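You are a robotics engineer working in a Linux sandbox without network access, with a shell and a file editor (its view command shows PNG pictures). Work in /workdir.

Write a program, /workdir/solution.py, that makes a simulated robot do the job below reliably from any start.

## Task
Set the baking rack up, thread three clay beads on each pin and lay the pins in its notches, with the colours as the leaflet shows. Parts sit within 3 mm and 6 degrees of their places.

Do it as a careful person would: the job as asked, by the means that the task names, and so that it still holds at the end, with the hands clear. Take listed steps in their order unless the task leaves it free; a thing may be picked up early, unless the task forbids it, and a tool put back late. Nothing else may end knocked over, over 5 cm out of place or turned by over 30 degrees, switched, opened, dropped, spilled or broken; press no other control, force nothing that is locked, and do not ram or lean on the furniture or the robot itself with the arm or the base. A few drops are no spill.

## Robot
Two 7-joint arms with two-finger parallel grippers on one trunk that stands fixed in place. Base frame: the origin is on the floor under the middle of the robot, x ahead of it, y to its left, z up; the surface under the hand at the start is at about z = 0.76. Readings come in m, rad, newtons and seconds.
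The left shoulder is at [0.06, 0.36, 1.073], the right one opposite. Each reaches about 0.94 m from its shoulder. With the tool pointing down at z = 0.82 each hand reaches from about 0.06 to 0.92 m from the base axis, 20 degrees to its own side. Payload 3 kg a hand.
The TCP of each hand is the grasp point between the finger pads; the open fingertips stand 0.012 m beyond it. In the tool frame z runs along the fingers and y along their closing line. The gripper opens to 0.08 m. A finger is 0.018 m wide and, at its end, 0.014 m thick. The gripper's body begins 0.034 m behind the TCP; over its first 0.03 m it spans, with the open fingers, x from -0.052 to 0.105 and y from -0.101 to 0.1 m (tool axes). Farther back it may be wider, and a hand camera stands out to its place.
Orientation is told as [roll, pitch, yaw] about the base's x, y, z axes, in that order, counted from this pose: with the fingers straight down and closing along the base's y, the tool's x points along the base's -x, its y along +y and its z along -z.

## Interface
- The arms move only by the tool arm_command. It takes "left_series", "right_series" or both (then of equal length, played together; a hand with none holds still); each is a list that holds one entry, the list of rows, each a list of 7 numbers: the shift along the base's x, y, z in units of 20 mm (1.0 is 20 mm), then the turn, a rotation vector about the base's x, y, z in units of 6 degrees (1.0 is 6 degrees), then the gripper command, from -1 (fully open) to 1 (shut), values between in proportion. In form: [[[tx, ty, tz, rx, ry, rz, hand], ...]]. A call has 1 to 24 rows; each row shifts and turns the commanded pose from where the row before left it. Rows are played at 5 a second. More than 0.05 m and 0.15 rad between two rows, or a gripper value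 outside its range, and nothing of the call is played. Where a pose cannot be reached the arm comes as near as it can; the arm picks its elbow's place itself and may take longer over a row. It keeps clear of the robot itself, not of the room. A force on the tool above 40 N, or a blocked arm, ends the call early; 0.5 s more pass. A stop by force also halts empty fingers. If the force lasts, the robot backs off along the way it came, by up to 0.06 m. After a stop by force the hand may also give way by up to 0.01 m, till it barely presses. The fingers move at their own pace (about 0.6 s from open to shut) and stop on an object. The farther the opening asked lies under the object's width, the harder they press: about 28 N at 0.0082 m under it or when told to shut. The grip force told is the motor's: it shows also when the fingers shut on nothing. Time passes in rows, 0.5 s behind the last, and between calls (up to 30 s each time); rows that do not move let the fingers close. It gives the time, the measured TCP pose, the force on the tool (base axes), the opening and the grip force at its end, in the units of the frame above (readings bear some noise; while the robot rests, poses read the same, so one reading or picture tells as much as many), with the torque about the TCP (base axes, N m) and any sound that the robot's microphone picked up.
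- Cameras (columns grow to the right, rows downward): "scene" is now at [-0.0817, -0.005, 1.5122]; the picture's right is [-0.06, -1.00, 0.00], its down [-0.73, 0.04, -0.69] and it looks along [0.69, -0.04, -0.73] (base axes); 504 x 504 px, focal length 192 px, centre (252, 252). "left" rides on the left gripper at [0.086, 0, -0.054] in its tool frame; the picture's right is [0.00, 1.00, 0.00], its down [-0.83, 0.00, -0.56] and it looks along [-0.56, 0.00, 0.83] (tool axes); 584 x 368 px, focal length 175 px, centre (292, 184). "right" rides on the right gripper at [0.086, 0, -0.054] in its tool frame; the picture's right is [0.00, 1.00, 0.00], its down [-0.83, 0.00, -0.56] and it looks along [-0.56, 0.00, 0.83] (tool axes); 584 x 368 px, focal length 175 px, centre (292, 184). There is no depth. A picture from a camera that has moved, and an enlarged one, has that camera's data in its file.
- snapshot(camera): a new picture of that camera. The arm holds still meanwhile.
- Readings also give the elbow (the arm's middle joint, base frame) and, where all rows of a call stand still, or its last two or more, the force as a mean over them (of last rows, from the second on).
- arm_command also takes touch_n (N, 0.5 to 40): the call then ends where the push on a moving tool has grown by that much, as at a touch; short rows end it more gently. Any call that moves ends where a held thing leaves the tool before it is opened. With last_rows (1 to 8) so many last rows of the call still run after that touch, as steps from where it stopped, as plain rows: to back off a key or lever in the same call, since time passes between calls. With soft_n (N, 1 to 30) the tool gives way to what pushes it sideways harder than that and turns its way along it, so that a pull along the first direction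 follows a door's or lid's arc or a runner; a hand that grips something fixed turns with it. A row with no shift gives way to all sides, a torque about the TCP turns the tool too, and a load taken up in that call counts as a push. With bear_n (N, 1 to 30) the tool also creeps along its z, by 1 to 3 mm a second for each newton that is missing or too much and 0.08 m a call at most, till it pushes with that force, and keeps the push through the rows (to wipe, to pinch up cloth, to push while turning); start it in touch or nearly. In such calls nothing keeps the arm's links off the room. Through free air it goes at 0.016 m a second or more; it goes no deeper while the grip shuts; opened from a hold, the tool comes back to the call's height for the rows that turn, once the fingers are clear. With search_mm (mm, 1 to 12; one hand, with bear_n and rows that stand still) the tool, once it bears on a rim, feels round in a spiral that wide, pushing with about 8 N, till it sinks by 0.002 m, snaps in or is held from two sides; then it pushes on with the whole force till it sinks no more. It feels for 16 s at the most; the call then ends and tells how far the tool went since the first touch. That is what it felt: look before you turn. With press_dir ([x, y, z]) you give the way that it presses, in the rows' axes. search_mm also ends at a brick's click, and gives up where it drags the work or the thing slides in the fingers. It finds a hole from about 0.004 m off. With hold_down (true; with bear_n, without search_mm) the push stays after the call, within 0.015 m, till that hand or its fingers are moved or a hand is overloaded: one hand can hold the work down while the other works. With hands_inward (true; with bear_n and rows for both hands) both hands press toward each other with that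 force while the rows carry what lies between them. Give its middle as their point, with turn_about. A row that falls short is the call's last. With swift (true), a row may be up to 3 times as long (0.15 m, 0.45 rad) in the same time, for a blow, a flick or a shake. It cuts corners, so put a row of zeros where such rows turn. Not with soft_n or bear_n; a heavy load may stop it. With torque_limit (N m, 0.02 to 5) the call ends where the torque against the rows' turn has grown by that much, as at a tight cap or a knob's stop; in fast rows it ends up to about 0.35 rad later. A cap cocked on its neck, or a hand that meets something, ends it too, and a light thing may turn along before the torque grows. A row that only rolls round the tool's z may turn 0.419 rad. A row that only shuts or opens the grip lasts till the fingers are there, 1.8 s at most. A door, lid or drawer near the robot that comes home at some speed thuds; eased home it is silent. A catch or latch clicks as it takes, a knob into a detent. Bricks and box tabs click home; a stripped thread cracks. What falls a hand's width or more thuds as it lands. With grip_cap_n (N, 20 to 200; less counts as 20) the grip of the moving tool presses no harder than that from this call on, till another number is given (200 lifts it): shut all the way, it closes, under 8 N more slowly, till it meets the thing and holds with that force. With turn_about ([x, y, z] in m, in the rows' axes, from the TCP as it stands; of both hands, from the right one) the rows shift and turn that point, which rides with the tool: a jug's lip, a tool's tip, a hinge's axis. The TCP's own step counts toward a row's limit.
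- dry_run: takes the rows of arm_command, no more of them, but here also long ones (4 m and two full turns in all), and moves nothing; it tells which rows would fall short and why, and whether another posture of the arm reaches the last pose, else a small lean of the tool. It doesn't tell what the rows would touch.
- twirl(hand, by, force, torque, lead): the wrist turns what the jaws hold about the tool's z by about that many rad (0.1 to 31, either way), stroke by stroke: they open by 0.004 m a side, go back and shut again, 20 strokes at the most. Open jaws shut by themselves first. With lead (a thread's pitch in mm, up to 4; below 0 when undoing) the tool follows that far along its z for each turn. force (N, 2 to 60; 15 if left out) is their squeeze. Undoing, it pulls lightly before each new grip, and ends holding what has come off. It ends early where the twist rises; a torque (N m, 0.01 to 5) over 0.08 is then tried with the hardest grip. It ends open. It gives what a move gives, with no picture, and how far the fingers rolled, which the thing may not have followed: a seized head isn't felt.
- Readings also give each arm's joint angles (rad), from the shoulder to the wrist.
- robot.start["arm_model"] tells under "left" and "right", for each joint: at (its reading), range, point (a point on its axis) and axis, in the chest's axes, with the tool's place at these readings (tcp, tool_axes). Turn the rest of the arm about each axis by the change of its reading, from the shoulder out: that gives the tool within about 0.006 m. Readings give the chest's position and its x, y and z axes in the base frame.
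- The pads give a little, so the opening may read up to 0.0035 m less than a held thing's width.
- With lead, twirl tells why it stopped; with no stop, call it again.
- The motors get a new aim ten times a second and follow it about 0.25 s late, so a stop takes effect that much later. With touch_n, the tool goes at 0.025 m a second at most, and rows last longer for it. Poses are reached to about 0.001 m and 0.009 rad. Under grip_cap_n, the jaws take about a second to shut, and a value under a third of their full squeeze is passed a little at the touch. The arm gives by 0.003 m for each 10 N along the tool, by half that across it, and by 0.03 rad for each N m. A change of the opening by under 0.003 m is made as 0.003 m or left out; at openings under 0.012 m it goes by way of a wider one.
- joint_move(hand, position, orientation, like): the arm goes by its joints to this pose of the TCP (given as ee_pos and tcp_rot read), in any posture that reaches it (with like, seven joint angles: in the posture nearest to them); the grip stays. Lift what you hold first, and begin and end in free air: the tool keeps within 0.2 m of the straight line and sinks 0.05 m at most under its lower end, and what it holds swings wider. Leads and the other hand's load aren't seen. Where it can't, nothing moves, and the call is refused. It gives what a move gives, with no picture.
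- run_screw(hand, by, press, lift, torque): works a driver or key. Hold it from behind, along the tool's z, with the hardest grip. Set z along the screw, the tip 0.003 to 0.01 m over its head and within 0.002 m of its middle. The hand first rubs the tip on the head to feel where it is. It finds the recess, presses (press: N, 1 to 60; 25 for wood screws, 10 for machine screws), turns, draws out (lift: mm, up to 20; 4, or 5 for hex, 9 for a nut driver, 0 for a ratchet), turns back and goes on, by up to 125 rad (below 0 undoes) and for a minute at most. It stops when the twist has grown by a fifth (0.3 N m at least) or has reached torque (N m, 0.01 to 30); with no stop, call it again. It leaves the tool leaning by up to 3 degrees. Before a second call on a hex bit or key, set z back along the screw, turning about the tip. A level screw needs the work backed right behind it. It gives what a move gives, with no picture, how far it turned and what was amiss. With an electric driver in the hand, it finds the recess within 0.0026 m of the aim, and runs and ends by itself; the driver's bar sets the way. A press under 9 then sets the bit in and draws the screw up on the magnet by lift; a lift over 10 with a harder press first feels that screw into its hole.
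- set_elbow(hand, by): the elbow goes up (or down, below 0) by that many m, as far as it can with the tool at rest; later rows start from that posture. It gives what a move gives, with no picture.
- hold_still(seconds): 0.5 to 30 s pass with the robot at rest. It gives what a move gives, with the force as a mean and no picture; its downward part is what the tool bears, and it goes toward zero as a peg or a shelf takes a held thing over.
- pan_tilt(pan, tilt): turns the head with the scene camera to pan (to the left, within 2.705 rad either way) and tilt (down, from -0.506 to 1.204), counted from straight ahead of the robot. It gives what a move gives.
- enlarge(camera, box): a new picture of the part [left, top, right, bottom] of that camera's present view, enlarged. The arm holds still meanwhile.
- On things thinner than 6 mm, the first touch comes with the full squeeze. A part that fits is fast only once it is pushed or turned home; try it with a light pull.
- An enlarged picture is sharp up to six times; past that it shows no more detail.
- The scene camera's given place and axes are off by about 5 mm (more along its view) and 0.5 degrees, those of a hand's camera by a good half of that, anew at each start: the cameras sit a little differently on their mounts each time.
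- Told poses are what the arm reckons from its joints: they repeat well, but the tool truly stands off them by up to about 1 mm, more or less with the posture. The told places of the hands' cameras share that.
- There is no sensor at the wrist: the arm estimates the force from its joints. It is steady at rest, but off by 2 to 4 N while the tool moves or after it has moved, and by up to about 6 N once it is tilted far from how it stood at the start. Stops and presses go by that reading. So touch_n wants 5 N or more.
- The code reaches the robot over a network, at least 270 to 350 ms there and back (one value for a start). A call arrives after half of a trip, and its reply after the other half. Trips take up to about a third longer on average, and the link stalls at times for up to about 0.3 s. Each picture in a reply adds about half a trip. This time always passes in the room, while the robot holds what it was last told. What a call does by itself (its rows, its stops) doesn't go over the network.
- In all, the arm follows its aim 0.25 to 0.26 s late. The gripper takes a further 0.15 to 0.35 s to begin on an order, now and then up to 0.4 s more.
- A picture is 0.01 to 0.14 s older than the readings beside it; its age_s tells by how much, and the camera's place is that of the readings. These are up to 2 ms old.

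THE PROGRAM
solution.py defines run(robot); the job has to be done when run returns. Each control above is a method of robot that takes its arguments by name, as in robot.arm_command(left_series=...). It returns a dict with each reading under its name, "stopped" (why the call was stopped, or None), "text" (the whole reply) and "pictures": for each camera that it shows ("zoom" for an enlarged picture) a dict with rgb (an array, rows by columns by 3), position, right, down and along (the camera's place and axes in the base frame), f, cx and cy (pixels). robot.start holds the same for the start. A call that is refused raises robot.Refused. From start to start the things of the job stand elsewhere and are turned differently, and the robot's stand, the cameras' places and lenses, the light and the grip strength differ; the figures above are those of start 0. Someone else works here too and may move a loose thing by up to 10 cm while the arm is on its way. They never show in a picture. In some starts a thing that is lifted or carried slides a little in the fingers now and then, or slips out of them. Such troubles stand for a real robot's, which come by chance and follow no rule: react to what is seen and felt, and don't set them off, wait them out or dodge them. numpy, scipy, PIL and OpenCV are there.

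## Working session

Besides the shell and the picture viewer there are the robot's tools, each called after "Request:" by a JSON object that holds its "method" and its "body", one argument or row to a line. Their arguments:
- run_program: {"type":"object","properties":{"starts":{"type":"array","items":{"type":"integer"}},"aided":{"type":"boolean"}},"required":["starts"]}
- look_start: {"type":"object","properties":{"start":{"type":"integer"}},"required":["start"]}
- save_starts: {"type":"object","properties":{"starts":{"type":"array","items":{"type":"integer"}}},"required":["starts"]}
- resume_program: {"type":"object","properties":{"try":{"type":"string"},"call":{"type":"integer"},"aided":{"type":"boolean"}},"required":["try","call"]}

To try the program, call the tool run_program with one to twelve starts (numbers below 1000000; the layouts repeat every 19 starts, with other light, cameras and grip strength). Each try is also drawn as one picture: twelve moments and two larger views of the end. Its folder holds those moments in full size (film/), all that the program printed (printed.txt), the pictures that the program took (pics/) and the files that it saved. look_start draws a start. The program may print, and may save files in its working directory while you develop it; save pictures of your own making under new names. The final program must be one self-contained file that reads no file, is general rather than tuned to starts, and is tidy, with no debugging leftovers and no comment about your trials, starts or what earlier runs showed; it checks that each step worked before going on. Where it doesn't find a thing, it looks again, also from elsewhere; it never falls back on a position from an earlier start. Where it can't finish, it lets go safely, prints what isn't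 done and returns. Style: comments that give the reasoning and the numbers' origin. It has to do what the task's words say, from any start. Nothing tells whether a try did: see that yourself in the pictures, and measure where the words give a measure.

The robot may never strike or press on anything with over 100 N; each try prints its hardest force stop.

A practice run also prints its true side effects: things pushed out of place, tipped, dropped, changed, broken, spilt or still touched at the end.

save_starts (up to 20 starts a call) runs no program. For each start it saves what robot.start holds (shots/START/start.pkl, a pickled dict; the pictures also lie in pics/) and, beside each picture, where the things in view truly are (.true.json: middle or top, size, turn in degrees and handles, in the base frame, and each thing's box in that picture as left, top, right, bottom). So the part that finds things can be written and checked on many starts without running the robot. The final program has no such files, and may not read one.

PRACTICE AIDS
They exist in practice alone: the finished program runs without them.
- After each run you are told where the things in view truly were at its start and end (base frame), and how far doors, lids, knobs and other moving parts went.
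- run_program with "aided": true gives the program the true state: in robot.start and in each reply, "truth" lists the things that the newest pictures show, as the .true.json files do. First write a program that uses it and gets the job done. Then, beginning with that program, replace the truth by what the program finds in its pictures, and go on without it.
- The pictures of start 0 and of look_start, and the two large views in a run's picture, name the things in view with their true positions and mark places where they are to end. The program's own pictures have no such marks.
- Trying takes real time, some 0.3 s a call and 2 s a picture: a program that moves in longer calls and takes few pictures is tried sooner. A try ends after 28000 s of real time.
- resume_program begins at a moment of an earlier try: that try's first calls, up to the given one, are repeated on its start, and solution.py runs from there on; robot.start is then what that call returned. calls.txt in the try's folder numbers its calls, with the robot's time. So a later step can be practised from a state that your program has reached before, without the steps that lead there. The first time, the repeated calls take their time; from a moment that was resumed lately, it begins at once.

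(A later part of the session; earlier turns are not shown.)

```bash
cd /workdir; cat src/c_kit.py src/d_plan.py src/e_eye.py
```

```text
# ---------------------------------------------------------------------------
# The kit
# ---------------------------------------------------------------------------

# Sizes as measured on the kit and on the leaflet's view from above.  Places are
# in the board's frame, whose origin is the middle of the base's top face as the
# kit is laid out.  The base itself is loose and has a frame of its own.
TOLERANCE = 3 * MM
DESK_HEIGHT = 0.76
DESK, MAT = -23 * MM, -14 * MM
# Boxes: middle u and v, top w, half sizes in u and v.
BOARD = vec(0, -40, -14, 300, 150) * MM
BASE = vec(0, 0, 0, 60, 72) * MM
PIN_BLOCK = vec(-140, -25, 8, 18, 80) * MM
SIDE_HOLDER = vec(-235, -25, 0, 40, 70) * MM
BOARD_RIM = 4.4 * MM                # bare wood round the mat

SLOTS = 38.5 * MM, -38.5 * MM
SLOT_HALF = vec(3.25, 60.9) * MM
SLOT_DEPTH = 10 * MM
SIDE_HALF = vec(2.5, 60, 24) * MM
# A side's middle as it stands in the holder, and in the base.
SIDE_HOMES = vec([-215, -25, 14], [-255, -25, 14]) * MM
SIDE_SEATS = np.array([(u, 0, SIDE_HALF[2] - SLOT_DEPTH) for u in SLOTS])
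NOTCHES = vec(40, 0, -40) * MM      # far, middle, near: the leaflet's order
NOTCH_OUTLINE = vec([7.6, 24], [3.1, 16.5], [3.1, 10], [-3.1, 10], [-3.1, 16.5], [-7.6, 24]) * MM
# The part of a side's outline (v, w) that stands out of a slot, anticlockwise.
SIDE_OUTLINE = np.concatenate([vec([60, -10], [60, 24]) * MM, *(NOTCH_OUTLINE + (v, 0) for v in NOTCHES),
                               vec([-60, 24], [-60, -10]) * MM])
NOTCH_HEIGHT = 26.5 * MM            # of the axis of a pin that lies in a notch

PIN_LENGTH, PIN_RADIUS = 125 * MM, 2.5 * MM
PIN_FEET = vec([-140, 40, -10], [-140, -25, -10], [-140, -90, -10]) * MM
COLLAR_TOP = 29.5 * MM              # counted from the pin's foot

BEAD_RADIUS, BEAD_LENGTH = 11 * MM, 20 * MM
BEAD_SAG = 0.7 * MM                 # the hole is 1.4 mm wider than the pin
BEAD_PLACES = vec(-21, 0, 21) * MM  # along u, as the leaflet draws them
# Outlines of the round parts as (height, radius); a pin's tip is at height 0.
BEAD_PROFILE = np.array([(s, 11.1 - 3.6 * abs(s / 10) ** 2.5) for s in np.linspace(-10, 10, 41)]) * MM
TIP_PROFILE = vec([0, 1.3], [-1.6, 2.5]) * MM
COLLAR_PROFILE = vec([0, 7.5], [-2.3, 7.5]) * MM
BAND_HALF = 1.1 * MM                # half the width of the stripe round a bead's waist

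# The leaflet is a card folded like a tent.  Its frame has its origin in the
# middle of the view from above, which is drawn at a scale of 0.726.
LEAFLET_SLOPE = vec(0, np.cos(60 * DEG), np.sin(60 * DEG))
LEAFLET_SCALE = 0.726
LEAFLET_HOME = vec(112, 183, 35.5) * MM     # give or take 7 cm to the sides
LEAFLET_MIDDLE = vec(-127 * MM, 0, 0) + 87 * MM * LEAFLET_SLOPE
LEAFLET_HALF = vec(210, 153) * MM


# ---------------------------------------------------------------------------
# Clearance and routes
# ---------------------------------------------------------------------------

# The hand as boxes in the tool frame (x, y and z ranges in mm), measured in
# pictures that one hand's camera took of the other hand.
HAND_BOXES = MM * np.array([
    [[-19, 19], [-103, 103], [-160, -34]],    # body, with the cable and grip above it
    [[-32, 32], [-32, 32], [-113, -88]],      # flange
    [[-53, -19], [-22, 22], [-85, -45]],      # box opposite the camera
    [[19, 75], [-8, 8], [-100, -70]],         # camera stalk
    [[72, 107], [-14, 14], [-86, -50]],       # camera
    [[-45, 45], [-32, 32], [-260, -113]],     # wrist, as a cross of two boxes
    [[-32, 32], [-45, 45], [-260, -113]],
    [[-75, 75], [-75, 75], [-280, -150]],     # wrist joints, wherever they stand
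])
FINGER_BOXES = MM * np.array([
    [[-9, 9], [0, 15], [-8, 12]],             # tip, with y counted from the pad
    [[-10.5, 10.5], [4, 26], [-34, -8]],      # shank
])
AMPLE_GAP = 12 * MM     # several times the error of any place that was measured
LEAST_EASE = 0.08       # rad left to each joint's end, since the robot picks its own elbow


def finger_boxes(opening):
    finger = FINGER_BOXES + vec(0, opening / 2, 0)[:, None]
    mirrored = finger.copy()
    mirrored[:, 1] = -finger[:, 1, ::-1]
    return np.concatenate([finger, mirrored])


def box_points(boxes, spacing):
    """A grid of points through each box."""
    return np.concatenate([np.stack(np.meshgrid(*(np.linspace(a, b, 2 + int((b - a) / spacing)) for a, b in box)),
                                    -1).reshape(-1, 3) for box in boxes])


# Only the parts of the hand below the wrist can come near the floor.
HAND_POINTS = box_points(HAND_BOXES[:5].clip(-90 * MM), 15 * MM)


def balls(points, radius):
    points = np.reshape(points, (-1, 3))
    return np.c_[points, np.full(len(points), radius)]


def sheet(centre, half_a, half_b, spacing):
    """A grid of points over a rectangle given by its middle and half edges."""
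    a, b = (np.linspace(-1, 1, 2 + int(2 * np.linalg.norm(h) / spacing)) for h in (half_a, half_b))
    return centre + a[:, None, None] * half_a + b[None, :, None] * half_b


def within(box, local, margin=0.0):
    return (np.abs(local[..., :2] - box[:2]) < box[3:] + margin).all(-1)


class Room:
    """What the hands have to keep clear of: named clouds of balls, and the floor under them."""

    def __init__(self, board):
        self.board = self.base = board
        self.things = {}
        self.mishaps = []   # the arms and poses at which the present step has gone wrong

    def floor(self, points, margin=3 * MM):
        """The height of the desk, the board or the block at points, or a margin beside them."""
        on_board, on_base = self.board.local(points), self.base.local(points)
        height = DESK
        for box, local in (BOARD, on_board), (PIN_BLOCK, on_board), (SIDE_HOLDER, on_board), (BASE, on_base):
            height = np.where(within(box, local, margin), box[2], height)
        return self.board.origin[2] + height

    def gap(self, poses, opening, without=(), load=None):
        """Least gap between the hand (with its load, as boxes) and the things at any pose."""
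        things = np.concatenate([b for name, b in self.things.items() if name not in without])
        fingers, load = finger_boxes(opening), np.zeros((0, 3, 2)) if load is None else load
        boxes = np.concatenate([HAND_BOXES, fingers, load])
        middles, halves = boxes.mean(2), np.diff(boxes)[..., 0] / 2
        body = np.concatenate([HAND_POINTS] + [box_points([box], 1) for box in load])
        tips = box_points(fingers, 5 * MM)
        least = 20 * MM

        def over_floor(points):
            low = points[points[:, 2] < self.board.origin[2] + PIN_BLOCK[2] + least]
            return (low[:, 2] - self.floor(low)).min(initial=least)

        for pose in poses:
            R = pose.R
            # The fingertips are meant to come close to the floor; they only must not touch it.
            if over_floor(pose.p + tips @ R.T) < 0.8 * MM:
                return -1.0
            least = over_floor(pose.p + body @ R.T).clip(max=least)
            local = (things[:, :3] - pose.p) @ R
            near = (np.abs(local[:, :2]).max(1) < 0.15) & (local[:, 2] < 0.17)
            if near.any():
                outside = np.abs(local[near, None] - middles) - halves
                distance = np.linalg.norm(np.maximum(outside, 0), axis=2) + np.minimum(outside.max(2), 0)
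                least = min(least, (distance - things[near, 3:]).min())
            if least < 0:
                break
        return float(least)

    def rate(self, arm, pose, opening, without=(), load=None, least=1.5 * MM):
        """How good it is to come straight down to a pose: up to 2, or None if it cannot be done."""
        if self.gap([pose], opening, without, load) < least:
            return None
        top = pose.at_height(max(pose.p[2], self.board.origin[2] + PIN_LENGTH + 30 * MM))
        ease = arm.kinematics.ease(pose)
        if ease < LEAST_EASE:
            return None
        gap = self.gap([pose] + between(pose, top, 12 * MM, 1), opening, without, load)
        ease = min(ease, arm.kinematics.ease(top))
        if gap < least or ease < LEAST_EASE:
            return None
        rating = min(gap / AMPLE_GAP, 1) + min(ease / 0.4, 1)
        # What has gone wrong is not tried the same way again while there is another way.
        for failed, where in self.mishaps:
            if failed is arm:
                alike = np.linalg.norm((where.p - pose.p)[:2]) < 40 * MM and abs(where.yaw - pose.yaw) < 25 * DEG
                rating *= 0.6 if alike else 0.93
        return rating

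    def route(self, arm, goal, load=None):
        """Waypoints up, across and down to a goal, as low and direct as is safe."""
        start, kinematics = arm.pose, arm.kinematics
        opening = max(arm.opening, arm.width)
        # A tilted tool cannot swing round at full stretch, nor close to the
        # shoulder: the detour turns it at a comfortable distance.
        bearings = [kinematics.bearing(pose.p) for pose in (start, goal)]
        middle = kinematics.shoulder + 0.5 * level(np.mean(bearings))
        detour = [Pose(middle, pose.yaw + np.mean(bearings) - bearing, pose.tilt)
                  for pose, bearing in zip((start, goal), bearings)]
        for rise in (0, 0.155, 0.2, 0.26, 0.34):
            for vias in ([], detour) if rise else ([],):
                z = self.board.origin[2] + rise
                way = [pose.at_height(max(pose.p[2], z)) for pose in [start, goal]]
                way[1:1] = [via.at_height(max(z, (start.p[2] + goal.p[2]) / 2)) for via in vias]
                poses = way[:1] + [p for a, b in zip(way, way[1:]) for p in between(a, b, 25 * MM, 0.2)]
                if (self.gap(poses, opening, load=load) >= AMPLE_GAP
                        and all(kinematics.ease(pose) > 0.03 for pose in poses[2::2])
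                        and arm.can_follow(way + [goal])):
                    return way + [goal]
        raise NoRoute(f"the {arm.name} hand has no clear route")


# ---------------------------------------------------------------------------
# Hand cameras
# ---------------------------------------------------------------------------

CAMERA_MOUNT = vec(86, 0, -54) * MM
CAMERA_AXES = unit(vec([0, 1, 0], [-0.83, 0, -0.56], [-0.56, 0, 0.83]))
# The middle of the part of the view that the fingers leave free, in tool axes.
CLEAR_SIGHT = turn(vec(0, -18 * DEG, 0)) @ UP
# Edges of a black finger pad as the camera sees them: start, end and outward
# direction, with y counted from the pad's face.  Measured with cameras that
# were calibrated from ten views of the rack's base.
PAD_EDGES = np.array([
    [[10.9, 8.15, -7], [10.9, 8.15, 8], [0, 1, 0]],
    [[10.9, 6.8, -7], [-5.5, 6.8, -7], [0, 1, 0]],
    [[10.9, 8.15, 8], [10.9, 2, 8], [0, 0, 1]],
    [[-5.5, 6.8, -7], [-5.5, 2, -7], [-1, 0, 0]],
]) * MM


class Eye:
    """A hand's camera, placed by the hand's own readings."""

    def __init__(self, arm):
        self.arm = arm
        self.full = View.of(arm.robot.start["pictures"][arm.name])
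        self.error, self.grey = np.zeros(6), np.ones(3, np.float32)

    def placed(self, view):
        R = self.arm.R
        return View(view.rgb / self.grey, self.arm.p + R @ CAMERA_MOUNT, CAMERA_AXES @ R.T,
                    view.f, view.centre).corrected(self.error)

    def look(self, points, radius=0.0):
        """An enlarged picture of the points and what lies within radius of them."""
        wide = self.placed(self.full)
        points = np.reshape(points, (-1, 3))
        reach = (1.3 * radius * wide.f / wide.depth(points))[:, None]
        pixels = np.clip(wide.project(points), 0, wide.size)
        low, high = (pixels - reach).min(0), (pixels + reach).max(0)
        # Enlarging more than six times shows nothing more.
        half = wide.size / 2 * np.clip(((high - low) / wide.size).max(), 1 / 6, 0.99)
        middle = np.clip((low + high) / 2, half, wide.size - half)
        box = np.r_[middle - half, middle + half].astype(int).tolist()
        reply = self.arm.robot.enlarge(camera=self.arm.name, box=box)
        return self.placed(View.of(reply["pictures"]["zoom"]))

    def calibrate(self):
        """Find how the camera really sits from its open fingers.  Returns whether that worked.

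        The mount is off by some millimetres.  The fingers are what has to meet
        the parts, so they make the best reference.  They also serve as a grey
        card, which makes the colours of the two cameras comparable.
        """
        self.error, self.grey = np.zeros(6), np.ones(3, np.float32)
        edges = PAD_EDGES.copy()
        edges[:, :2, 1] += self.arm.width / 2
        a, b, outward = np.concatenate([edges, edges * vec(1, -1, 1)]).transpose(1, 0, 2) @ self.arm.R.T
        shares = np.linspace(0.12, 0.88, 12)[:, None, None]
        points = (self.arm.p + a + shares * (b - a)).reshape(-1, 3)
        outward, along = (np.tile(unit(d), (len(shares), 1)) for d in (outward, b - a))
        view = self.look(points, 10 * MM)
        channel = np.log(view.brightness + 0.05)
        error, (met,) = fit_edges(lambda x: [view.corrected(x).edges(channel, points, outward, 1, along)],
                                  [3 * MM] * 3 + [0.3 * DEG] * 3, vec(8, 6, 4, 2, 1, 0.5, 0.5) * MM, step=0.3)
        if met.mean() < 0.8:
            return False
        plastic = [(10.9 * MM, sign * (self.arm.width / 2 + 10.5 * MM), z * MM) for sign in (-1, 1) for z in range(-4, 6)]
        grey = np.nanmedian(sample(view.rgb, view.corrected(error).project(self.arm.p + plastic @ self.arm.R.T)), 0)
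        self.error, self.grey = error, grey / grey.mean()
        return True
```

```bash
cd /workdir; cat src/g_job.py
```

```text
# ---------------------------------------------------------------------------
# Getting about and looking
# ---------------------------------------------------------------------------

PIN_NAMES = "far", "middle", "near"
# Squares in which beads are sought: over the board and a hand's width round it, and where one may roll to.
PATCH_HALF = 135 * MM
PATCHES = vec([290, 55, 0], [290, -165, 0], [45, -165, 0], [45, 55, 0], [-200, 55, 0], [-200, -165, 0]) * MM
FAR_PATCHES = vec([-470, -130, 0], [-470, 130, 0], [-200, 300, 0], [560, 130, 0], [560, -130, 0]) * MM


def best(options, least=0.0):
    """The first of the (rating, choice) pairs that leaves ample room, else the best one above least."""
    top, found = least, None
    for rating, choice in options:
        if rating is not None and rating > top * 1.03:
            top, found = rating, choice
            if top > 1.8:
                break
    return found


def both(first, second):
    return None if first is None or second is None else min(first, second)


def holding(held, target, yaw, tilt):
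    """The pose that brings a point, given in tool axes, to a target."""
    return Pose(target - Pose(target, yaw, tilt).R @ held, yaw, tilt)


def cubes(points, half):
    return np.reshape(points, (-1, 3, 1)) + vec(-half, half)


def plate_points(plate, spacing):
    half = SIDE_HALF - SIDE_HALF[0]
    return sheet(plate.centre, half[1] * plate.R[:, 1], half[2] * plate.R[:, 2], spacing).reshape(-1, 3)


def side_balls(plate):
    return balls(plate_points(plate, 6 * MM), SIDE_HALF[0])


def skewer_balls(skewer):
    def along(places):
        return skewer.middle + np.reshape(places, (-1, 1)) * skewer.axis

    return np.r_[balls(along(np.linspace(-1, 1, 25) * (PIN_LENGTH / 2 - PIN_RADIUS)), PIN_RADIUS),
                 balls(along(skewer.beads), BEAD_RADIUS)]


class Bead:
    """A bead that the leaflet asks for, and where it was last seen loose."""

    def __init__(self, pin, place, colour):
        self.name = f"bead {place + 1} of the {PIN_NAMES[pin]} pin"
        self.pin, self.place, self.colour = pin, place, colour
        self.centre = None
        self.lifted = self.threaded = False


class Bench:
    """The two arms at the board: finds the kit, keeps track of it and moves among it."""

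    def __init__(self, robot):
        self.robot = robot
        readings = dict(robot.start)
        self.arms = [Arm(robot, name, readings) for name in ("left", "right")]
        self.eyes = {arm: Eye(arm) for arm in self.arms}
        self.active = self.heading_for = self.load = self.room = self.leaflet = None
        self.sides, self.pins, self.beads = {}, {}, []

    @property
    def board(self):
        return self.room.board

    @property
    def base(self):
        return self.room.base

    def park(self, arm):
        pose = arm.kinematics.parked
        if np.linalg.norm(arm.p - pose.p) > 20 * MM:
            arm.move(*(self.room.route(arm, pose) if self.room else [arm.pose.at_height(pose.p[2]), pose]))
            arm.untwist()

    def travel(self, arm, pose):
        if arm is not self.active:
            self.park(self.arms[arm is self.arms[0]])
            self.active = arm
        if self.load is None and arm.twisted:
            self.park(arm)
        self.heading_for = arm, pose
        arm.move(*self.room.route(arm, pose, self.load))

    def by_preference(self):
        return sorted(self.arms, key=lambda arm: arm is not self.active)

    @staticmethod
    def yaws(arm, point, step, through):
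        """The yaws worth trying at a point, those that need least turning first."""
        return sorted(arm.kinematics.yaws(point, step, through), key=lambda yaw: abs(yaw - arm.pose.yaw))

    def look(self, points, radius=0.0):
        return self.eyes[self.active].look(points, radius)

    def view(self, target, distance, slants=(0, 20, 38), facing=None, step=30 * DEG, unlike=()):
        """Bring a camera to look at a target, with its line of sight slanted by so many degrees.

        It faces in the given direction or some steps off it, and at 45 degrees
        or more to the directions listed in unlike.  A hand that holds
        something does the looking itself.
        """
        def options():
            arms = self.by_preference()[:1 if self.load is not None else 2]
            for scale, slant, arm in itertools.product((1, 0.8, 1.25), slants, arms):
                for yaw in self.yaws(arm, target, step, self.board.yaw if facing is None else facing):
                    if all(abs(wrap(yaw - other, np.pi)) > 44 * DEG for other in unlike):
                        pose = holding(CAMERA_MOUNT + scale * distance * CLEAR_SIGHT, target, yaw, (18 - slant) * DEG)
                        yield self.room.rate(arm, pose, FULL_OPENING, (), self.load, AMPLE_GAP + 2 * MM), (arm, pose)

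        for _ in range(4):
            choice = best(options())
            if choice is None:
                break
            try:
                return self.travel(*choice)
            except NoRoute:
                self.room.mishaps.append(choice)
        raise NoRoute("no hand can look there")

    def calibrate(self):
        for arm, eye in self.eyes.items():
            # The dark pads may stand against something dark: turning changes the background.
            for attempt in range(5):
                if eye.calibrate():
                    break
                arm.move(Pose(arm.p + 10 * MM * UP, arm.pose.yaw + 0.5 * (attempt + 1) * (-1) ** attempt, 0.0))
            else:
                raise Trouble(f"the {arm.name} camera does not see its fingers")
        return True

    def scene_views(self):
        yield View.of(self.robot.start["pictures"]["scene"])
        for arm in self.arms:
            self.park(arm)
        for pan in 0.0, 0.6, -0.6:
            self.robot.pan_tilt(pan=pan, tilt=0.8)
            yield View.of(self.robot.snapshot(camera="scene")["pictures"]["scene"])

    def find_kit(self):
        for scene in self.scene_views():
            rough = find_board(scene)
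            if rough is None:
                continue
            self.furnish(rough)
            # From afar the board's place is good to 3 cm; a closer look makes it good to a millimetre.
            for distance, doubt in (0.3, 30 * MM), (0.25, 15 * MM):
                part = rectangle(-0.21, BOARD[1], MAT, 0.1, BOARD[4] + 10 * MM)
                self.view(self.board.at(part.mean(0)), distance)
                board = fit_board(self.look(self.board.at(part), doubt), self.board, doubt)
                if board is None:
                    break
                # A picture tells the height to 2 mm at best, so where it bears out the told one, that is kept.
                rise = DESK_HEIGHT - DESK - board.origin[2]
                self.furnish(board.nudged(vec(0, 0, rise * (abs(rise) < 5 * MM), 0)))
            else:
                return True
        raise Trouble("the board is not to be seen")

    def see_base(self, doubt=0.0):
        """Look for the base from where the hand is.  Returns whether it was found."""
        base = fit_base(self.look(self.base.at(rectangle(*BASE)), 12 * MM + doubt), self.base, doubt)
        if base:
            dbg('  base', (self.board.local(base.origin) / MM).round(1), round((base.yaw - self.board.yaw) / DEG, 1))
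            self.room.base = base
        return base is not None

    def find_base(self):
        """The base is loose, so it is looked up whenever something is to go on it."""
        for slants in (0, 20, 38), (20, 0, 38), (38, 20):
            self.view(self.base.origin, 0.2, slants)
            if self.see_base(doubt=25 * MM):
                return
            self.view(self.base.origin, 0.3, slants)
            self.see_base(doubt=0.125)
        raise Trouble("the rack's base is not to be found")

    def hover(self, base, pose, rise):
        """Bring a held part over a pose that was planned with the base at some place.

        Returns that pose for where the base is seen from there.
        """
        def carried():
            return Pose(self.base.at(base.local(pose.p)), pose.yaw + wrap(self.base.yaw - base.yaw), pose.tilt)

        self.travel(self.active, carried().moved(rise * UP))
        if not self.see_base():
            # From here much of the base is hidden; whether it has been moved shows only from above.
            self.find_base()
            self.travel(self.active, carried().moved(rise * UP))
            self.see_base()
        return carried()

    def furnish(self, board):
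        """Enter the kit as it is laid out."""
        self.room = Room(board)
        self.enter_leaflet(Frame(board.at(LEAFLET_HOME), board.yaw), 70 * MM)
        for side, home in enumerate(SIDE_HOMES):
            self.enter_side(side, Plate(board.at(home), board.R))
        for pin, foot in enumerate(PIN_FEET):
            self.enter_pin(pin, Skewer(board.at(foot) + PIN_LENGTH / 2 * UP, UP, STACKED[:0]))

    def enter_leaflet(self, frame, doubt):
        card = sheet(LEAFLET_MIDDLE, vec(LEAFLET_HALF[0] + doubt, 0, 0), LEAFLET_HALF[1] * LEAFLET_SLOPE, 12 * MM)
        self.room.things["leaflet"] = balls(frame.at(card), 3 * MM + doubt / 4)

    def enter_side(self, side, plate):
        self.sides[side] = plate
        self.room.things["side", side] = side_balls(plate)

    def enter_pin(self, pin, skewer):
        self.pins[pin] = skewer
        self.room.things["pin", pin] = skewer_balls(skewer)

    def enter_bead(self, bead, centre):
        bead.centre = centre
        self.room.things[bead] = balls([] if centre is None else centre, BEAD_RADIUS + 1 * MM)

    def read_colours(self):
        home = self.board.at(LEAFLET_HOME)
        reach = sheet(home, 0.14 * self.board.R[:, 0], 0.075 * self.board.R @ LEAFLET_SLOPE, 1)
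        for distance, slants in (0.26, (53, 40, 65)), (0.32, (40, 30)), (0.22, (65, 53)):
            self.view(home, distance, slants, self.board.yaw + np.pi / 2, 2 * np.pi)
            found = read_leaflet(self.look(reach), self.board)
            if found:
                self.leaflet, self.colours = found
                self.enter_leaflet(self.leaflet, 0.0)
                self.beads = [Bead(pin, place, self.colours[pin, place]) for pin in range(3) for place in range(3)]
                return True
        raise Trouble("the leaflet cannot be read")

    def may_lie(self, view, bead, places, ruled_out):
        """Where a spot of the bead's colour can be the bead, and not its drawing or a glint."""
        normal = self.leaflet.R @ np.cross(vec(1, 0, 0), LEAFLET_SLOPE)
        sight = places - view.position
        share = ((self.leaflet.origin - view.position) @ normal) / (sight @ normal)
        on_card = self.leaflet.local(view.position + share[..., None] * sight) - LEAFLET_MIDDLE
        drawn = ((share > 0) & (share < 1) & (np.abs(on_card[..., 0]) < LEAFLET_HALF[0])
                 & (np.abs(on_card @ LEAFLET_SLOPE) < LEAFLET_HALF[1]))
        allowed = ~drawn
        if is_pale(bead.colour):
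            allowed &= ~within(BASE, self.base.local(places)) & ~within(SIDE_HOLDER, self.board.local(places))
        for place in ruled_out:
            allowed &= np.linalg.norm(places - place, axis=-1) > 15 * MM
        return allowed

    def spot_beads(self, middle, half, beads, ruled_out=(), slants=(0, 20, 38, 50)):
        """Look at a square of the desk; gives each bead's best score and place in it."""
        middle = vec(*middle[:2], self.board.origin[2] + MAT + 7 * MM)
        try:
            self.view(middle, 0.1 + 1.3 * half, slants)
        except NoRoute:
            return [(0.0, middle)] * len(beads)
        view = self.look(Frame(middle, self.board.yaw).at(rectangle(0, 0, 0, half, half)), BEAD_RADIUS)
        return [spot_bead(view, bead.colour, middle, 1.3 * half, UP,
                          lambda places: self.may_lie(view, bead, places, ruled_out)) for bead in beads]

    def survey(self):
        """Note roughly where each bead lies."""
        sightings = [self.spot_beads(patch, PATCH_HALF, self.beads) for patch in self.board.at(PATCHES)]
        for bead, seen in zip(self.beads, zip(*sightings)):
            score, place = max(seen, key=lambda sighting: sighting[0])
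            self.enter_bead(bead, place if score > 0.2 else None)
        return True

    def measure_bead(self, bead, near, half):
        """The bead's centre and axis from where the active hand is, or None."""
        view = self.look(near, half + BEAD_RADIUS)
        score, place = spot_bead(view, bead.colour, near, half, unit(near - view.position))
        if score < 0.1:
            return None
        place = view.on_plane(view.project(place), UP * (self.room.floor(place, 0.0) + BEAD_LENGTH / 2))
        guesses = [(place, axis) for axis in [UP] + [level(yaw) for yaw in np.arange(0, 180, 30) * DEG]]
        found = fit_bead(view, bead.colour, guesses, np.diag([2, 2, 0.8]) * MM)
        if found is None or not has_colour(view, found[0], bead.colour, self.colours):
            return None
        centre, axis = found
        self.enter_bead(bead, centre)
        return centre, UP if abs(axis[2]) > 0.7 else level(heading(axis))

    def sightings(self, bead, ruled_out):
        """Places where the bead may be: where it was, then round there, then anywhere."""
        patches = list(self.board.at(np.r_[PATCHES, FAR_PATCHES]))
        if bead.centre is not None:
            patches.insert(0, bead.centre)
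            yield bead.centre
        # What is hidden from above may show from aside.
        for slants, middle in itertools.product([(0, 20, 38, 50), (35, 50, 20)], patches):
            for _ in range(3):
                (score, place), = self.spot_beads(middle, PATCH_HALF, [bead], ruled_out, slants)
                if score < 0.2:
                    break
                yield place

    def find_bead(self, bead):
        """The centre and axis of a loose bead, from a close look."""
        ruled_out = []
        for place in self.sightings(bead, ruled_out):
            # Something may stand in the way of one look.
            for unlike in 0, 1:
                try:
                    self.view(place, 0.17, (30, 15, 42), unlike=[self.active.pose.yaw] * unlike)
                except NoRoute:
                    break
                found = self.measure_bead(bead, place, 20 * MM)
                if found:
                    return found
            if place is not bead.centre:
                ruled_out.append(place)
        self.enter_bead(bead, None)
        raise Trouble(f"{bead.name} is not to be found")
```

```bash
cd /workdir; sed -n 1,300p src/h_job.py
```

```text
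# ---------------------------------------------------------------------------
# The job
# ---------------------------------------------------------------------------

# How a hand takes a bead: the arm, its pose, its opening, and the tilt at which the bead's hole is upright.
Grasp = namedtuple("Grasp", "arm pose opening upright")


class Job(Bench):
    """Each step looks first, returns True if it sees its work done, and else works on it."""

    def __init__(self, robot):
        super().__init__(robot)
        self.opened_to = None       # set while the fingers are round a part
        self.put_back = None        # how to return the part that the hand has lifted
        self.mounted, self.lifted, self.laid = set(), set(), set()

    def take(self, arm, pose, least, most):
        """Come down round a part with open fingers, and grip it."""
        self.opened_to = arm.opening
        arm.settle(pose.at_height(arm.p[2]))
        if arm.feel(pose, step=4 * MM, touch=8):
            if arm.p[2] - pose.p[2] > 2 * MM:
                raise Trouble("the fingers met something on their way down")
            pose = pose.at_height(arm.p[2] + 1 * MM)
        arm.settle(pose)
        if not least < arm.grip(0.0) < most:
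            raise Trouble(f"the fingers closed to {arm.width / MM:.1f} mm")

    def lift(self, name, points, radius, rise, put_back):
        """Draw a part straight up, slowly, since it may have to leave a slot or hole."""
        arm = self.active
        self.room.things.pop(name, None)
        self.load, self.put_back = cubes((points - arm.p) @ arm.R, radius), put_back
        arm.move(arm.pose.moved(rise * UP), step=5 * MM)

    def let_go(self, opening=None):
        arm = self.active
        arm.grip(opening or self.opened_to)
        self.load = self.opened_to = None
        arm.move(arm.pose.moved(40 * MM * UP), step=15 * MM)

    def clear_hand(self):
        """After a step broke off: put back what the hand still holds, and come up."""
        if self.load is not None and self.active.holds:
            self.put_back()
        if self.opened_to:
            self.let_go()

    def note(self, trouble):
        print(f"Trying again: {trouble}.")
        dbg('TROUBLE', trouble, self.arms[0].readings['time_s'], self.room and self.active and self.board.local(self.active.p).round(3))
        if self.room and self.heading_for:
            self.room.mishaps.append(self.heading_for)

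    def deliver(self, action):
        """Try to put the held part in its place, three times if the hand still holds it."""
        for attempt in range(3):
            try:
                return action(attempt)
            except Trouble as trouble:
                if attempt == 2 or not self.active.holds:
                    raise
                self.note(trouble)
                self.active.move(self.active.pose.moved(20 * MM * UP), step=5 * MM)

    # --- Sides -------------------------------------------------------------

    def find_side(self, side):
        """A side that stands in any of the slots, perhaps with one end on the rim."""
        slots = np.r_[self.board.at(SIDE_HOMES), self.base.at(SIDE_SEATS)]
        slots = [slot for slot in slots if abs(self.board.R[:, 0] @ (slot - self.sides[1 - side].centre)) > 20 * MM]
        slots.sort(key=lambda slot: np.linalg.norm(slot - self.sides[side].centre))
        R = self.base.R
        for slot, slants in itertools.product(slots, [(45, 35), (55, 25)]):
            # Its face shows the notches, which tell its place far better than its top does.
            self.view(slot + 12 * MM * UP, 0.16, slants, self.base.yaw, np.pi)
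            view = self.look(plate_points(Plate(slot + 8 * MM * UP, R), 1), 12 * MM)
            # An end that is up on the rim raises the middle by half the slot's depth.
            guesses = [Plate(slot, R)] + [
                Plate(slot + v * R[:, 1] + SLOT_DEPTH / 2 * UP, R @ turn(vec(np.sign(v) * 5 * DEG, 0, 0)))
                for v in vec(2, 7, 12, 17, -2, -7, -12, -17) * MM]
            plate = fit_side(view, guesses, vec(1 * MM, 3 * MM, 2 * MM, 2 * DEG, 1.5 * DEG, 0.5 * DEG))
            if plate:
                dbg('  side', side, 'at', (R.T @ (plate.centre - slot) / MM).round(1), (turn_between(np.eye(3), R.T @ plate.R) / DEG).round(1))
                self.enter_side(side, plate)
                return plate
        raise Trouble("a side of the rack is not to be found")

    def plan_side(self, side, plate):
        """The arm, and its poses for taking a side and for seating it."""
        opening = 16 * MM
        seat = self.base.at(SIDE_SEATS[side])
        name, near = ("side", side), [("side", 0), ("side", 1)]

        def options():
            # The hand is wider than the way to the pins, so it has to pass between two of them.
            for tilt, along, arm in itertools.product(vec(0, -7, 7, -15, 15, -25, 25) * DEG,
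                                                      vec(7.5, 0, -7.5, 20, -20, 32, -32, 52, -52) * MM,
                                                      self.by_preference()):
                grip = vec(0, along, 6 * MM)
                for yaw in self.yaws(arm, seat, np.pi, self.base.yaw + np.pi / 2):
                    forward = plate.R[:, 1] * np.sign(plate.R[:, 1] @ level(yaw))
                    take = Pose(plate.centre + plate.R @ grip, yaw, tilt - np.arcsin(forward[2]))
                    put = Pose(seat + self.base.R @ grip, yaw, tilt)
                    # Next to the other side there is never much room, so that does not count in the rating.
                    if min(self.room.gap([pose], opening, [name]) for pose in (take, put)) > 1.5 * MM:
                        rating = both(*(self.room.rate(arm, pose, opening, near) for pose in (take, put)))
                        # The farther from its middle a side is held, the more a slight turn moves its far end.
                        yield rating and rating * (1 - 3 * abs(along)), (arm, take, put)

        choice = best(options())
        if choice is None:
            raise Trouble("no hand can carry a side to its slot")
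        choice[0].opening = opening
        return choice

    def mount_side(self, side):
        """Stand a side in its slot in the base."""
        self.find_base()
        plate = self.find_side(side)
        base, seat = self.base, self.base.at(SIDE_SEATS[side])
        if np.linalg.norm(plate.centre - seat) < TOLERANCE and abs(plate.R[2, 1]) < 1.5 * DEG:
            self.mounted.add(side)
            return True
        arm, take, put = self.plan_side(side, plate)
        dbg('side', side, arm.name, round(put.tilt / DEG), (self.base.local(put.p) / MM).round())
        self.travel(arm, take.moved(40 * MM * UP))
        self.take(arm, take, 2.5 * MM, 7 * MM)
        put = put.moved(put.R @ (take.R.T @ (arm.p - take.p) * vec(1, 0, 1)))
        take = take._replace(p=arm.p)

        def put_back():
            self.travel(arm, take.moved(45 * MM * UP))
            self.insert_side(take)

        def seat_it(attempt):
            # If it has slid along in the fingers, the slot lies a little aside.
            aside = (0, 5, -5)[attempt] * MM * base.R[:, 1]
            self.insert_side(self.hover(base, put.moved(aside), 55 * MM))

        self.lift(("side", side), plate_points(plate, 20 * MM), 5 * MM, 35 * MM, put_back)
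        self.deliver(seat_it)
        self.enter_side(side, Plate(self.base.at(SIDE_SEATS[side]), self.base.R))
        self.let_go()

    def insert_side(self, put):
        """Feel a held side into a slot, which is only 1.5 mm wider."""
        arm = self.active
        # Setting it down beside the slot levels it, and tells how far it hangs below the fingers.
        beside = put.moved(8 * MM * put.R[:, 1])
        arm.move(beside.at_height(arm.p[2]), beside.moved(30 * MM * UP), step=10 * MM)
        if not arm.feel(beside.moved(-3 * MM * UP), touch=8):
            raise Trouble("the side does not come down beside its slot")
        rim = arm.p[2]
        arm.move(beside.at_height(rim + 5 * MM), step=5 * MM)
        arm.settle(put.at_height(rim + 5 * MM))
        arm.feel(put.at_height(rim - SLOT_DEPTH - 1 * MM), touch=8)
        dbg('  insert rim', round((rim - put.p[2]) / MM, 1), (self.base.R.T @ (arm.p - put.p) / MM).round(1), arm.force)
        # Circling would drag the base along once the side is in, so that is only for a side left on the rim.
        if arm.p[2] > rim - 2 * MM:
            arm.search()
            dbg('  searched', (self.base.R.T @ (arm.p - put.p) / MM).round(1), arm.force)
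        if arm.p[2] > rim - 3.5 * MM:
            raise Trouble("the side does not go into its slot")

    # --- Beads -------------------------------------------------------------

    def grasps(self, bead, centre, axis, any_way=False):
        """Rated ways to take a loose bead; any_way gives up on being able to thread it from the grasp."""
        lying = axis[2] < 0.5 and not any_way
        # A lying bead is taken with the tool leaning along its hole, and then turned by a right angle.
        tilts = [(35, -55), (25, -65), (-15, 75)] if lying else [(t, t) for t in (0, -8, 8, -16, 16, 28, 40)]
        # The opening, and how far the fingers stand ahead of the bead and aside of it.
        stances = [(40, 0, 0), (30, 0, 0), (30, 4, 0), (30, -4, 0)]
        if any_way:
            # Where the hand has no room over the bead, one of the closing fingers sweeps it along.
            stances += [(30 + 2 * abs(aside), ahead, aside) for aside in (12, -12, 24, -24) for ahead in (0, 4, -4)]
        for (tilt, upright), arm in itertools.product(np.array(tilts) * DEG, self.by_preference()):
            # The lowest corner of a fingertip stays 2.5 mm off the floor.
            height = self.room.floor(centre, 0.0) + 2.5 * MM + 12 * MM * np.cos(tilt) + 9 * MM * abs(np.sin(tilt))
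            yaws = self.yaws(arm, centre, np.pi, heading(axis)) if lying else self.yaws(arm, centre, 15 * DEG, self.board.yaw)
            for (opening, ahead, aside), yaw in itertools.product(np.array(stances) * MM, yaws):
                pose = Pose(Frame(centre, yaw).at(ahead, aside, 0), yaw, tilt).at_height(height)
                if self.room.gap([pose], 2 * BEAD_RADIUS, [bead]) > 0:
                    yield self.room.rate(arm, pose, opening, [bead]), Grasp(arm, pose, opening, upright)

    def tip(self, pin):
        return self.pins[pin].middle + PIN_LENGTH / 2 * self.pins[pin].axis

    def measure_pin(self, pin):
        """Find how a pin leans in its hole.  Each look tells its place across the view, so it takes two."""
        foot, beads = self.board.at(PIN_FEET[pin]), self.pins[pin].beads
        top = foot + PIN_LENGTH * UP
        bare = min(PIN_LENGTH - COLLAR_TOP - len(beads) * BEAD_LENGTH - 12 * MM, 45 * MM)
        views, yaws = [], []
        for _ in range(4):
            self.view(top - bare / 2 * UP, 0.13, (45, 35, 55), step=15 * DEG, unlike=yaws[-2:])
            yaws.append(self.active.pose.yaw)
            views.append(self.look([top, top - bare * UP], 12 * MM))
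            tip = fit_standing_pin(views, foot, bare) if len(views) > 1 else None
            if tip is not None:
                axis = unit(tip - foot)
                self.enter_pin(pin, Skewer(tip - PIN_LENGTH / 2 * axis, axis, beads))
                return
        raise Trouble(f"the {PIN_NAMES[pin]} pin is not to be seen in the block")

    def threadings(self, arm, pin, held, tilt):
        """Rated poses in which a held bead is well down on a pin."""
        target = self.tip(pin) - 7 * MM * UP
        for yaw in self.yaws(arm, target, 15 * DEG, self.board.yaw):
            pose = holding(held, target, yaw, tilt)
            yield self.room.rate(arm, pose, 34 * MM, [("pin", pin)], least=4 * MM), pose

    def plan_bead(self, bead, centre, axis):
        """The best grasp from which the same hand can thread the bead, or None."""
        onward = {}

        def options():
            for rating, grasp in self.grasps(bead, centre, axis):
                key = grasp.arm, grasp.upright
                if rating is not None and key not in onward:
                    held = grasp.pose.R.T @ (centre - grasp.pose.p)
                    pose = best(self.threadings(grasp.arm, bead.pin, held, grasp.upright))
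                    onward[key] = pose and self.room.rate(grasp.arm, pose, 34 * MM, [("pin", bead.pin)])
                yield both(rating, onward.get(key)), grasp

        return best(options())

    def pick_bead(self, bead, grasp, centre, axis):
        """Take a bead.  Returns its centre and axis in tool axes."""
        arm, pose = grasp.arm, grasp.pose
        arm.opening = grasp.opening
        self.travel(arm, pose.moved(45 * MM * UP))
        found = self.measure_bead(bead, centre, 8 * MM)
        if found is None or abs(found[1] @ axis) < np.cos(15 * DEG):
            raise Trouble(f"{bead.name} is no longer as it was")
        swing = 0.0 if axis[2] > 0.5 else wrap(heading(found[1]) - heading(axis), np.pi)
        self.take(arm, Pose(pose.p + (found[0] - centre) * vec(1, 1, 0), pose.yaw + swing, pose.tilt), 17 * MM, 26 * MM)
        held = (arm.R.T @ (found[0] - arm.p)) * vec(1, 0, 1), arm.R.T @ found[1]
        place = arm.pose

        def put_back():
            self.travel(arm, place.moved(25 * MM * UP))
            arm.feel(place)

        self.lift(bead, found[0], BEAD_RADIUS, 25 * MM, put_back)
        return held

    def bead_in_hand(self, bead, centre, axis):
        """Measure a held bead anew, since it may have slid or turned; all in tool axes."""
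        arm = self.active
        view = self.look(arm.p + arm.R @ centre, 20 * MM)
        # Seen along its hole a bead is all but a ball, so then the hole is taken to point as it did.
        end_on = abs(unit(centre - CAMERA_MOUNT) @ axis) > np.cos(35 * DEG)
        swings, sway = ((0,), 0.01 * DEG) if end_on else ((0, 25, -25), 10 * DEG)
        guesses = [(arm.p + arm.R @ (centre + vec(x, 0, z) * MM), arm.R @ turn(vec(0, swing * DEG, 0)) @ axis)
                   for swing in swings for x in (0, 5, -5) for z in (0, 5, -5)]
        found = fit_bead(view, bead.colour, guesses, np.diag([2, 0.6, 2]) * MM @ arm.R.T, sway, held=True)
        if found is None:
            raise Trouble(f"{bead.name} is not to be seen between the fingers")
        dbg('  in hand', ((arm.R.T @ (found[0] - arm.p) - centre) / MM).round(1), ((arm.R.T @ found[1] - axis) / DEG).round(1))
        return arm.R.T @ (found[0] - arm.p), arm.R.T @ found[1]

    def thread(self, bead):
        """Put a bead on its pin, which stands in the block."""
        if bead.lifted and self.is_threaded(bead):
            return True
        bead.lifted = False
        centre, axis = self.find_bead(bead)
        grasp = self.plan_bead(bead, centre, axis)
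        if grasp is None:
            return self.shift_bead(bead, centre, axis)
        arm, pin = grasp.arm, bead.pin
        dbg(bead.name, arm.name, 'tilt', round(grasp.pose.tilt / DEG), 'open', grasp.opening)
        held, axis = self.pick_bead(bead, grasp, centre, axis)
        bead.lifted = True

        def slip_on(_):
            nonlocal held, axis
            self.measure_pin(pin)
            held, axis = self.bead_in_hand(bead, held, axis)
            tilt = grasp.upright + wrap(-np.arctan2(axis[0], axis[2]) - grasp.upright, np.pi)
            goal = best(self.threadings(arm, pin, held, tilt))
            if goal is None:
                raise Trouble(f"the hand cannot hold {bead.name} over its pin")
            self.travel(arm, goal.moved(36 * MM * UP))
            arm.settle(goal.moved(22 * MM * UP))
            touched = arm.feel(goal)
            dbg('  thread tilt', round(tilt / DEG), 'touched', touched, ((arm.p - goal.p) / MM).round(1), arm.force)
            # From 9 mm on, the tip is through the hole's funnel.
            if arm.p[2] - goal.p[2] > 8 * MM:
                raise Trouble(f"{bead.name} does not go onto its pin")

        self.deliver(slip_on)
        self.let_go(34 * MM)

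    def is_threaded(self, bead):
```

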